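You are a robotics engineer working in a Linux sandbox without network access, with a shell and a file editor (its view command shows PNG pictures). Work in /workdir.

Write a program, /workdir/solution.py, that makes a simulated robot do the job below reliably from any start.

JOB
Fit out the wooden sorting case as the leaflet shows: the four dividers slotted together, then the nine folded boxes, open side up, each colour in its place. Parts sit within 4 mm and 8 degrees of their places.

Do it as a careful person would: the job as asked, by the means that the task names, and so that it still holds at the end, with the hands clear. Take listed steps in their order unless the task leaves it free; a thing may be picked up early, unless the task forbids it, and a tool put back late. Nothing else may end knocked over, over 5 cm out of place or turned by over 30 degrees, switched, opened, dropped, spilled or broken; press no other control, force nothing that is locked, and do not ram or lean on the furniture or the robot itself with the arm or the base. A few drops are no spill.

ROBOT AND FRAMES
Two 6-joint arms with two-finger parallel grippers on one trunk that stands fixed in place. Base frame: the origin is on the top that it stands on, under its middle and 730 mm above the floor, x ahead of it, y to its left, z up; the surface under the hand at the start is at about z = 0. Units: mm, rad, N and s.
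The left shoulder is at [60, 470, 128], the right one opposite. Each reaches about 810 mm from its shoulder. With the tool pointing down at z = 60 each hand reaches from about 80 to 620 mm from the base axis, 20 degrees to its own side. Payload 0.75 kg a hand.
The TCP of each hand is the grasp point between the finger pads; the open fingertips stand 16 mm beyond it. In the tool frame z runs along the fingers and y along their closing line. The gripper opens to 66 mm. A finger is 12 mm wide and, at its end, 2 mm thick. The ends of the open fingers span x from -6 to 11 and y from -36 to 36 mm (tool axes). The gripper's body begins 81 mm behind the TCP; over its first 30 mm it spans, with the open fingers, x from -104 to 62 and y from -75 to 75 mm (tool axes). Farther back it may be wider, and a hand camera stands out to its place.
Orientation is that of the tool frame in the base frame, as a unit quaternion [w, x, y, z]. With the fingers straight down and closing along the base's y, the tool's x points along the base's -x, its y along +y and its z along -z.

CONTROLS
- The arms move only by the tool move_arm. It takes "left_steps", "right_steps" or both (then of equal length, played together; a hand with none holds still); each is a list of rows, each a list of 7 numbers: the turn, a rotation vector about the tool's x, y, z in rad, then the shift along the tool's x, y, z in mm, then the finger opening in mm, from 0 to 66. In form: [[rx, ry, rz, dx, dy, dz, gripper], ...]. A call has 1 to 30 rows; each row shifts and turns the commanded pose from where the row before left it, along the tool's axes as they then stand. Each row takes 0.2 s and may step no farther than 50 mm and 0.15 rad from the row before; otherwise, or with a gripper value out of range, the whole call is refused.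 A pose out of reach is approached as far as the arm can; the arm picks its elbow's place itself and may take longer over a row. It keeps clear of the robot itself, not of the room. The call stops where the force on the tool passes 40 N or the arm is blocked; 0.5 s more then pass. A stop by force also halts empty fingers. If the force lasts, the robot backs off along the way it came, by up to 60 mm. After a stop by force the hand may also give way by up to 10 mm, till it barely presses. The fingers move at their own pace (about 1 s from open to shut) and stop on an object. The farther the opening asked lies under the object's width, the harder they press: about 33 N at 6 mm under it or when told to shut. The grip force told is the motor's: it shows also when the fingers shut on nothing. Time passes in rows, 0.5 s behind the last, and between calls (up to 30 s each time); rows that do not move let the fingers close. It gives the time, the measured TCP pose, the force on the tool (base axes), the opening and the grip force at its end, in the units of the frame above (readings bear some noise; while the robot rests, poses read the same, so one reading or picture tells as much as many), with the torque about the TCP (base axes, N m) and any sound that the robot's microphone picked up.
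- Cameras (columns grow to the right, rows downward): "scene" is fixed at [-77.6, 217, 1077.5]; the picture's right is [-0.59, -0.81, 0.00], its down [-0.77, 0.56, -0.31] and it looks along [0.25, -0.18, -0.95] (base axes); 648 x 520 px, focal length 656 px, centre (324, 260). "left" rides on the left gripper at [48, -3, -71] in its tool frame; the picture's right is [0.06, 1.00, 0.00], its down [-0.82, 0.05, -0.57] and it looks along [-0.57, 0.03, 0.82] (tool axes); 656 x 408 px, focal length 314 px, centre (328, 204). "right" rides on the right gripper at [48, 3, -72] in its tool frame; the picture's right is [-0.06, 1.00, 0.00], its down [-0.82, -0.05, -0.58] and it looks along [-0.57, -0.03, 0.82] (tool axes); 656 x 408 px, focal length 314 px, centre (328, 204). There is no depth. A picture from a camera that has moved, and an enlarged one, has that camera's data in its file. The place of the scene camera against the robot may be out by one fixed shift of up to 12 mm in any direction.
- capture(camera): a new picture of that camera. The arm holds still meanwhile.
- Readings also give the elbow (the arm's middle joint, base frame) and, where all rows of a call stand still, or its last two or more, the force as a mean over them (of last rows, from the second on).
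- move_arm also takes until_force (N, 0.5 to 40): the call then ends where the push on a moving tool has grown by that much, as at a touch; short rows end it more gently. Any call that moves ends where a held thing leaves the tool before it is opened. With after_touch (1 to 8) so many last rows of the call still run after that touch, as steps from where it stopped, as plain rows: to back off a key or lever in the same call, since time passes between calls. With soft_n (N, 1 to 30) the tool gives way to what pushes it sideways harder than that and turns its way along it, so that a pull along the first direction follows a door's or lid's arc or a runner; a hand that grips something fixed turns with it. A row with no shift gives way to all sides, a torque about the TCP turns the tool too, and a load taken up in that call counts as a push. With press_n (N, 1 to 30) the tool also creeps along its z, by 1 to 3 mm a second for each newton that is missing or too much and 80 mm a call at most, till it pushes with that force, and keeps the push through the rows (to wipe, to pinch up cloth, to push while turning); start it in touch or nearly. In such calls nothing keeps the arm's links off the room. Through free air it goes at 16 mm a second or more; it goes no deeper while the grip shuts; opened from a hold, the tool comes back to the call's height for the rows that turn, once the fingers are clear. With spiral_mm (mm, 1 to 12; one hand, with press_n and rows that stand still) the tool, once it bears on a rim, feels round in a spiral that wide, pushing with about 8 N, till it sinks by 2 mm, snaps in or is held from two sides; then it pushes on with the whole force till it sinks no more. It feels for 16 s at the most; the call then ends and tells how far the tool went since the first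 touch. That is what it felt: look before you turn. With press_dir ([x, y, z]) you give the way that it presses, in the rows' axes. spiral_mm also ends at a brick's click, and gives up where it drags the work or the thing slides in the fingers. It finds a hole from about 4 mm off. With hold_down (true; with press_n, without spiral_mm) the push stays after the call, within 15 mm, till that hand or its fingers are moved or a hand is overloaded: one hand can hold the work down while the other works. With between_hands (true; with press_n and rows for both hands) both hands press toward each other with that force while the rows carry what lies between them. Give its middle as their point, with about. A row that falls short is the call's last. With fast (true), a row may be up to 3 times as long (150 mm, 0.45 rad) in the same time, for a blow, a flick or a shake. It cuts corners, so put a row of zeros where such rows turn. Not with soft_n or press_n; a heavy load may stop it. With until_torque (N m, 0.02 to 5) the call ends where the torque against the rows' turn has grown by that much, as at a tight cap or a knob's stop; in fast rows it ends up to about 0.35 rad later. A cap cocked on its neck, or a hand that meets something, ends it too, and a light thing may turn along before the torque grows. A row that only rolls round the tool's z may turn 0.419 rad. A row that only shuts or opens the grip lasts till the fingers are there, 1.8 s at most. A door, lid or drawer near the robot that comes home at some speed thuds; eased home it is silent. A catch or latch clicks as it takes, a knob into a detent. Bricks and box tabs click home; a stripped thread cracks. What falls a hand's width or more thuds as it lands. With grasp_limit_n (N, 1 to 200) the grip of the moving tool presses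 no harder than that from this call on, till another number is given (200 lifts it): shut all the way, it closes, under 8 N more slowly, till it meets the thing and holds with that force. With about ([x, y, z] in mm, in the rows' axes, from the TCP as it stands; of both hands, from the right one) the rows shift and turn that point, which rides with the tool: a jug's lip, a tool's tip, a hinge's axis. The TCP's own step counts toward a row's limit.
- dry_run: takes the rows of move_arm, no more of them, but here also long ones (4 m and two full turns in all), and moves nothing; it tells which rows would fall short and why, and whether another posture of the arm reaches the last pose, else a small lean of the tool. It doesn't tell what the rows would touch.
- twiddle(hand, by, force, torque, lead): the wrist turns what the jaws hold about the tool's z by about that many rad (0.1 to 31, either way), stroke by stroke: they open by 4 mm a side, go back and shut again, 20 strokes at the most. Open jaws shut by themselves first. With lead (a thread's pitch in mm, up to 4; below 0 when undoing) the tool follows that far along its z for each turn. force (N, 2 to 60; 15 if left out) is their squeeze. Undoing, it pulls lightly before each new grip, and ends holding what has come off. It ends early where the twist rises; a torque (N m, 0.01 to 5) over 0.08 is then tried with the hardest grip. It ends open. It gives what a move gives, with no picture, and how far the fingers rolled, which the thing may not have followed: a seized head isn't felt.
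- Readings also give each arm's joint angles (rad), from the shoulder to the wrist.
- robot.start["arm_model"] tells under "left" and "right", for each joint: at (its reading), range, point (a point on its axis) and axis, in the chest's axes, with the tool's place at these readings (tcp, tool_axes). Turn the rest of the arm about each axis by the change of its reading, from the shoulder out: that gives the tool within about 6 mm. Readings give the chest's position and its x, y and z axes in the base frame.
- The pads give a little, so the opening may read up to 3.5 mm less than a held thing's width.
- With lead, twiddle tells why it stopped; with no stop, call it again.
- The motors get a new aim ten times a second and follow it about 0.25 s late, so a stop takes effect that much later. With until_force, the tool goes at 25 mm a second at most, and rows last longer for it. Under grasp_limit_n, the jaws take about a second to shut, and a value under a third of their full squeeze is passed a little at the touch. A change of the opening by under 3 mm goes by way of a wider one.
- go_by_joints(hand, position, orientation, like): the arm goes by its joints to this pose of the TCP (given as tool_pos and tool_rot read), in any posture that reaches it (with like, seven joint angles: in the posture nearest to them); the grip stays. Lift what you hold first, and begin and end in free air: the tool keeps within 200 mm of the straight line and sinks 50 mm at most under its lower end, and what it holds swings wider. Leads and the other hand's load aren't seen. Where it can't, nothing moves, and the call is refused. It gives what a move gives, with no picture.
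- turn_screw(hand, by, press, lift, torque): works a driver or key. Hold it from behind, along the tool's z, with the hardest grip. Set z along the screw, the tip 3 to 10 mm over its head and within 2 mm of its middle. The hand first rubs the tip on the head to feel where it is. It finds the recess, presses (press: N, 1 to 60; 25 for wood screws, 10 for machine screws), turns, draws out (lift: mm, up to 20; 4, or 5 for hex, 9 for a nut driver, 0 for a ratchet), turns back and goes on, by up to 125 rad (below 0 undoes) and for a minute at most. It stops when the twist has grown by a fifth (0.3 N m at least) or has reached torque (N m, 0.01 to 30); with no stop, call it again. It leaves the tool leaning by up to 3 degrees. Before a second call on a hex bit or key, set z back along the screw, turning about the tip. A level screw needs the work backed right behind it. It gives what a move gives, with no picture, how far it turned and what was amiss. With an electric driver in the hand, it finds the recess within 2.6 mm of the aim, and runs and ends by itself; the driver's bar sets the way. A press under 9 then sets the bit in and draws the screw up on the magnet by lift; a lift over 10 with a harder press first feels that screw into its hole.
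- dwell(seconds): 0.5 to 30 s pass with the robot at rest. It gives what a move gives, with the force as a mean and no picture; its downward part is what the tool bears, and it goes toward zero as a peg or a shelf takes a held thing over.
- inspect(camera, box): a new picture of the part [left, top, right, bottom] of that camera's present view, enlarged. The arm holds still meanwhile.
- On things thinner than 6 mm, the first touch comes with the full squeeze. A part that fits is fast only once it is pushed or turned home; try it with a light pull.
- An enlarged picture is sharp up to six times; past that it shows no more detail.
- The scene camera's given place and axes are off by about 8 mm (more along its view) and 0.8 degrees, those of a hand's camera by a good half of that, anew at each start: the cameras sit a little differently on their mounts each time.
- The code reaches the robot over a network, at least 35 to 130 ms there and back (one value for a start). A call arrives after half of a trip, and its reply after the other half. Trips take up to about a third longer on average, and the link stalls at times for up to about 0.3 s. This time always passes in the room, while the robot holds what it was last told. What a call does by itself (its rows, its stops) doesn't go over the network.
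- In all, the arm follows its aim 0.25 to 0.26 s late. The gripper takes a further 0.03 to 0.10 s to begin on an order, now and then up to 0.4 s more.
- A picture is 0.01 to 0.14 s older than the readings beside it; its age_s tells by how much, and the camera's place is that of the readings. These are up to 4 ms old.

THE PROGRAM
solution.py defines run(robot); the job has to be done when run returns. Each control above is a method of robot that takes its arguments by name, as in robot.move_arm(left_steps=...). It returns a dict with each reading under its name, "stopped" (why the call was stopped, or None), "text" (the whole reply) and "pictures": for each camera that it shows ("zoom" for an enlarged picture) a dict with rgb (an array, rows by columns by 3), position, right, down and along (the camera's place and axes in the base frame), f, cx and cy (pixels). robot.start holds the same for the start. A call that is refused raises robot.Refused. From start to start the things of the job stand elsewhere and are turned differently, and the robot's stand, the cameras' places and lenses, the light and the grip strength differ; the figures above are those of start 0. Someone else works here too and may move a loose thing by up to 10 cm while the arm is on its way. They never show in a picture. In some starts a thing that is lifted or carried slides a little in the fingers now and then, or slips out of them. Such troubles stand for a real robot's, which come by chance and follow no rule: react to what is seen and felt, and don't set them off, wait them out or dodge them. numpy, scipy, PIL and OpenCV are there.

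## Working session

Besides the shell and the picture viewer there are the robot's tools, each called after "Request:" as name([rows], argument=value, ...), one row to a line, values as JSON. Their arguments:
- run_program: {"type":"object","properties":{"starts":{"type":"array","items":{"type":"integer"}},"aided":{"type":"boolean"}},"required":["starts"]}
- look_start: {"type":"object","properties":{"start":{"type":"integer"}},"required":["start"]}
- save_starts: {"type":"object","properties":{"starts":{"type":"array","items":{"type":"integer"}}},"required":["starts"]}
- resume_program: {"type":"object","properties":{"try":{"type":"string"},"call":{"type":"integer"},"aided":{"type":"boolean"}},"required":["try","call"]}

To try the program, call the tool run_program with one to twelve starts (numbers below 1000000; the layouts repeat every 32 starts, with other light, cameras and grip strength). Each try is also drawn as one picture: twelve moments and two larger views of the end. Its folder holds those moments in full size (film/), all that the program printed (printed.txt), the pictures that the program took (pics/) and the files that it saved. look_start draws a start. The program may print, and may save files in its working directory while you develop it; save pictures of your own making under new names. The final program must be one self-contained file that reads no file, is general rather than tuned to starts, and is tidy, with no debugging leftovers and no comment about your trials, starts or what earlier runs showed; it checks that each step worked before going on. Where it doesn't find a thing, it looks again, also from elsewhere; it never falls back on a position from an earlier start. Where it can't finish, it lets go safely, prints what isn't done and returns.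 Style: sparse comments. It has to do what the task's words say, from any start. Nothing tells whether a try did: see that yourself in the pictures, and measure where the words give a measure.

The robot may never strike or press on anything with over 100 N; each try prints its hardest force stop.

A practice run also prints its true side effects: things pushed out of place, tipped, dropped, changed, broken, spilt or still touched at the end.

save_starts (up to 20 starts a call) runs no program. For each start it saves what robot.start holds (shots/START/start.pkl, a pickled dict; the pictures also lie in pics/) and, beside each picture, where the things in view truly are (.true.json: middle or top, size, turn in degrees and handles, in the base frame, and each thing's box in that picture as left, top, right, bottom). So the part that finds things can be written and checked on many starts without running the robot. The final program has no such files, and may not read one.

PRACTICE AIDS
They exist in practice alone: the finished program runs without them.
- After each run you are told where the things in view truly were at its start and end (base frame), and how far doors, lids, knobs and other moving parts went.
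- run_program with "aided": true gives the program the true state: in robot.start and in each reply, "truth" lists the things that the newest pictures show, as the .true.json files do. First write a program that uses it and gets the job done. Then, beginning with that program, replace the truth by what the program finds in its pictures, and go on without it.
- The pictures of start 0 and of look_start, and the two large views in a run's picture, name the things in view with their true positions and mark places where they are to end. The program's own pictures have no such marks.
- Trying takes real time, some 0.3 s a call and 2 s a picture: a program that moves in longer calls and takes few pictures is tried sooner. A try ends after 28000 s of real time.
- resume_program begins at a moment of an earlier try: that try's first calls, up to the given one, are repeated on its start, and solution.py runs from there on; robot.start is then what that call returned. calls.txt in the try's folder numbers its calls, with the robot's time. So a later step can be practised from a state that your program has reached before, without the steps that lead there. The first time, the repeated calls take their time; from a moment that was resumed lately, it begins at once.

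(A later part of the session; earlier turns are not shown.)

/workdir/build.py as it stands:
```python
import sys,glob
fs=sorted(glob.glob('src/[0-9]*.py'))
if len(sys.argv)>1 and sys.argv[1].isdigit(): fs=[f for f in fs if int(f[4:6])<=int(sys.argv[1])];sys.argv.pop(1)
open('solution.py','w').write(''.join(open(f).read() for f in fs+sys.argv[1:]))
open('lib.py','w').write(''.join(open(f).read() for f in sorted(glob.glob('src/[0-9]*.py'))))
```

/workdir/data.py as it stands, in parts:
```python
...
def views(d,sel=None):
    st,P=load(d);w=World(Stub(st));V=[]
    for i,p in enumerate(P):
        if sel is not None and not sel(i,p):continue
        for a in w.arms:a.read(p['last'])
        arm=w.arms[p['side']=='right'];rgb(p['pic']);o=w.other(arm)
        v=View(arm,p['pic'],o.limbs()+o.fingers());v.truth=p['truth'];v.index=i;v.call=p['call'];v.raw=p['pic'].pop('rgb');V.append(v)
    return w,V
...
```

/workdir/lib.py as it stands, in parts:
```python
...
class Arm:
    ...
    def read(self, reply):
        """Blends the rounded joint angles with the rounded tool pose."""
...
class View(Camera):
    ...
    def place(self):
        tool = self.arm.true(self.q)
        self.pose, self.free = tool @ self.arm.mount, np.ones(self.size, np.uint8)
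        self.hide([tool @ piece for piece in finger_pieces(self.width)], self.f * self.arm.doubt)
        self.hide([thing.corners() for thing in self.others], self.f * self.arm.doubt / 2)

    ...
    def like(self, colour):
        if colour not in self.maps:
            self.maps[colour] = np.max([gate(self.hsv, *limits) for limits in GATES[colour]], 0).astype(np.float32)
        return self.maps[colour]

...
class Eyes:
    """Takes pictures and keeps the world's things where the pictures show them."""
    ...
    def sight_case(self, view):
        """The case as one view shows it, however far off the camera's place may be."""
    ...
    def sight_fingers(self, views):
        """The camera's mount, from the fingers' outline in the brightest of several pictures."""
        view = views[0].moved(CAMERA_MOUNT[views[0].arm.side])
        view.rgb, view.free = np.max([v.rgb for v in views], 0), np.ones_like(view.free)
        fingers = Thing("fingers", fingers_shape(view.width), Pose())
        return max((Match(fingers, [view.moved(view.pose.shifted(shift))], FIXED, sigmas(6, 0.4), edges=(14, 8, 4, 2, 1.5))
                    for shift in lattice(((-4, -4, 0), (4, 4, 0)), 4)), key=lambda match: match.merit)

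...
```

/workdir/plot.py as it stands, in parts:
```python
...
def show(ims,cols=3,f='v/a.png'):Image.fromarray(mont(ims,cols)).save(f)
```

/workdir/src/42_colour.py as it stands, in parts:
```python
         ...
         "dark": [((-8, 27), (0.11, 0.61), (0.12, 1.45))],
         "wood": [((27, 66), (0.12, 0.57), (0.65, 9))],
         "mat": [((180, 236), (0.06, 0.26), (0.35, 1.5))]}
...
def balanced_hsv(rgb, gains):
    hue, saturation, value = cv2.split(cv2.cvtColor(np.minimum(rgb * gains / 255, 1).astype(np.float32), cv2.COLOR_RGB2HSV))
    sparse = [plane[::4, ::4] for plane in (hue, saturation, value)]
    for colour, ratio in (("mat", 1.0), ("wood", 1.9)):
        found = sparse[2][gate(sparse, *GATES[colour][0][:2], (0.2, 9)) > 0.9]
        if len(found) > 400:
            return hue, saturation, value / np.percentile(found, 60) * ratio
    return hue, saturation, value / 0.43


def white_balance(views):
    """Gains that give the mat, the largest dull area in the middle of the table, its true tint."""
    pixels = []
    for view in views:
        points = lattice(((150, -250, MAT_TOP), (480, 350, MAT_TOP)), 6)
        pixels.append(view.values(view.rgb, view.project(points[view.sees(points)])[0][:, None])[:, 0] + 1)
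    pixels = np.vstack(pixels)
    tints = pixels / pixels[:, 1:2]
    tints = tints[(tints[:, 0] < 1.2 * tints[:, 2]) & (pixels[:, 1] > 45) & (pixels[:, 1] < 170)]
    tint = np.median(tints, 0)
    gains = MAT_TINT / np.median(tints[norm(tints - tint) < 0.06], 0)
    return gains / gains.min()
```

View /workdir/v/b.png

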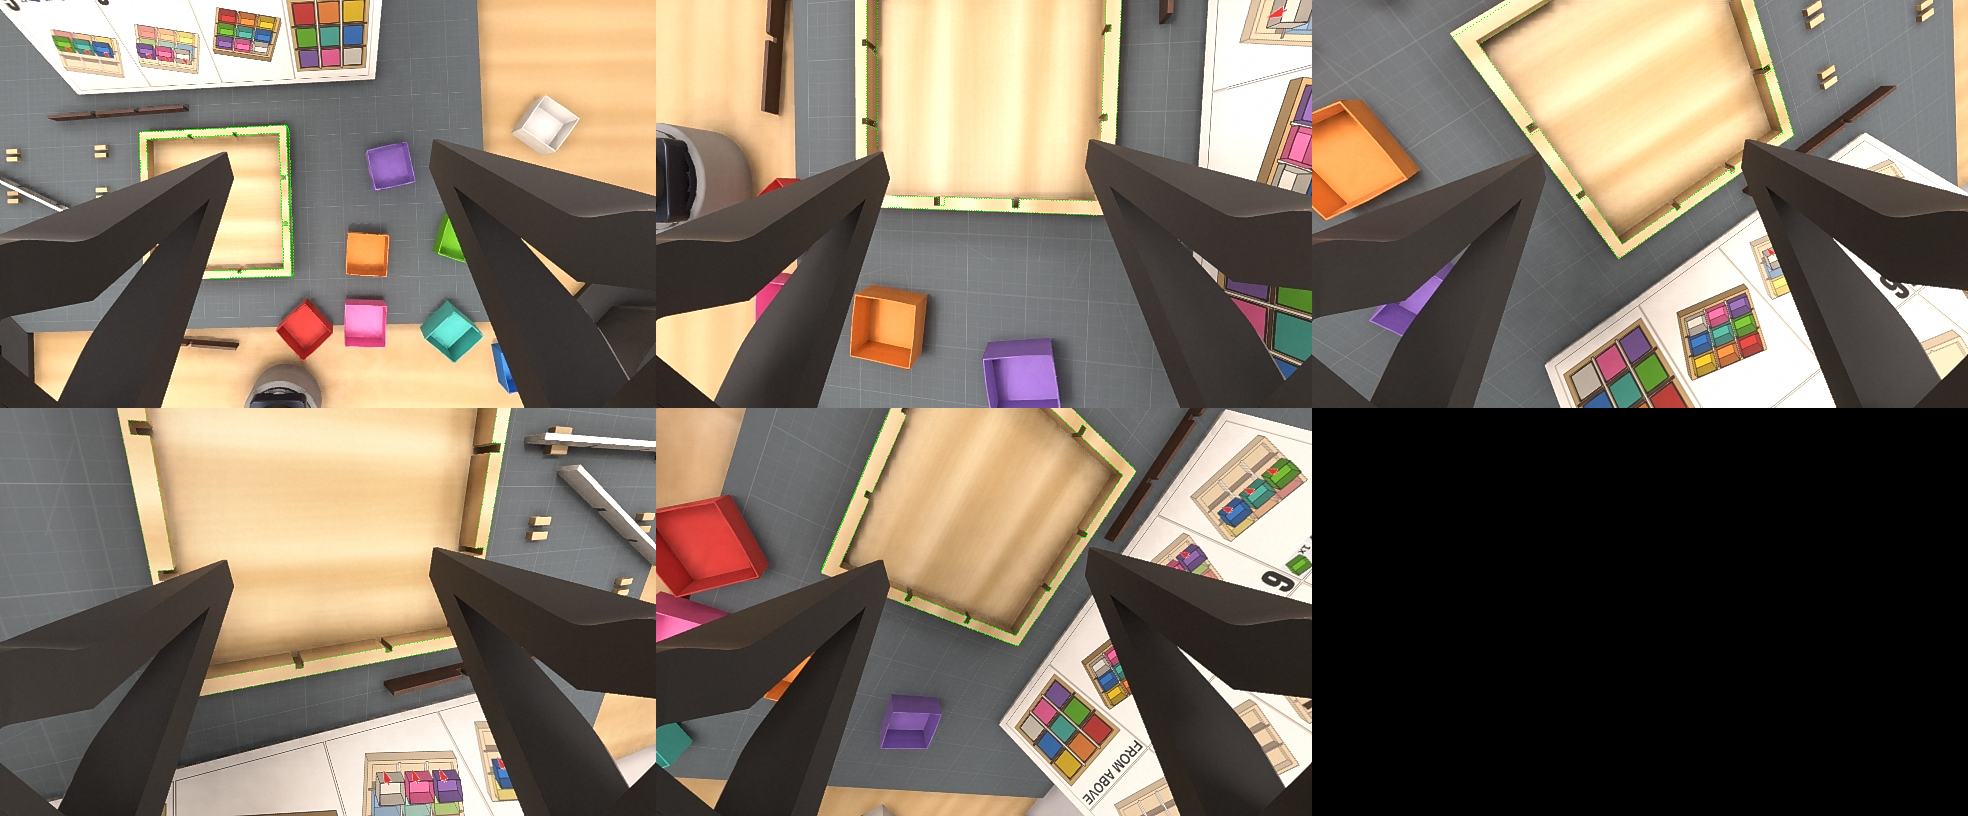

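```bash
cd /workdir && python - <<'E'
s=open('src/42_colour.py').read()
s=s.replace('''    hue, saturation, value = cv2.split(cv2.cvtColor(np.minimum(rgb * gains / 255, 1).astype(np.float32), cv2.COLOR_RGB2HSV))
''','''    """A burnt-out channel counts as the brightest, and what colour is left there counts double."""
    balanced, burnt = (rgb * gains / 255).astype(np.float32), rgb > 248
    balanced = np.where(burnt, balanced.max(2, keepdims=True), balanced)
    hue, saturation, value = cv2.split(cv2.cvtColor(balanced, cv2.COLOR_RGB2HSV))
    saturation += np.minimum(saturation, 0.09) * burnt.any(2)
''').replace('''"wood": [((27, 66), (0.12, 0.57), (0.65, 9))],''','''"wood": [((27, 66), (0.12, 0.57), (0.65, 9)), ((27, 66), (0.04, 0.3), (1.8, 9))],''').replace("    return gains / gains.min()","    return gains / gains.mean()")
open('src/42_colour.py','w').write(s)
E
python build.py; python - <<'E'
from data import *
ims=[]
for d,side in(('runs/011_start0','right'),('runs/011_start3','left')):
  w,V=views(d,lambda i,p:p['side']==side);e=Eyes(w,None);a=V[0].arm;a.gains=white_balance(V[:3]);a.mount=e.sight_fingers(V[:3]).views[0].pose;a.doubt=.02
  for v in V[:12]:
    v.place();M=e.sight_case(v);print(v.index,[(m.count,float(m.support.round(2))) for m in M],end=';')
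  for v in(V[0],V[5],V[13]):ims+=[v.raw,(np.dstack([v.like('dark'),v.like('white'),v.like('wood')])*255*v.free[...,None]).astype(np.uint8)]
show([cv2.resize(i,None,fx=.7,fy=.7,interpolation=cv2.INTER_AREA) for i in ims],4,'v/b.png')
E
```

```text
23 [(199, 0.81), (199, 0.84)];24 [];25 [];26 [(237, 0.83), (238, 0.85)];27 [(222, 0.86), (218, 0.93)];28 [(201, 0.91), (197, 0.94)];29 [(253, 0.96), (255, 0.98)];30 [(223, 0.94), (226, 0.98)];31 [(253, 0.91), (253, 0.94)];32 [(221, 0.89), (220, 0.95)];33 [(269, 0.95), (271, 0.98)];34 [(253, 0.96), (256, 0.99)];0 [(185, 0.97), (185, 0.95)];1 [];2 [];3 [];4 [(277, 0.94), (275, 0.97)];5 [];6 [(294, 0.93), (292, 0.96)];7 [(273, 0.77), (267, 0.97)];8 [(208, 0.94), (205, 0.97)];9 [];10 [(246, 0.97), (244, 0.99)];11 [(219, 0.96), (218, 0.98)];
```

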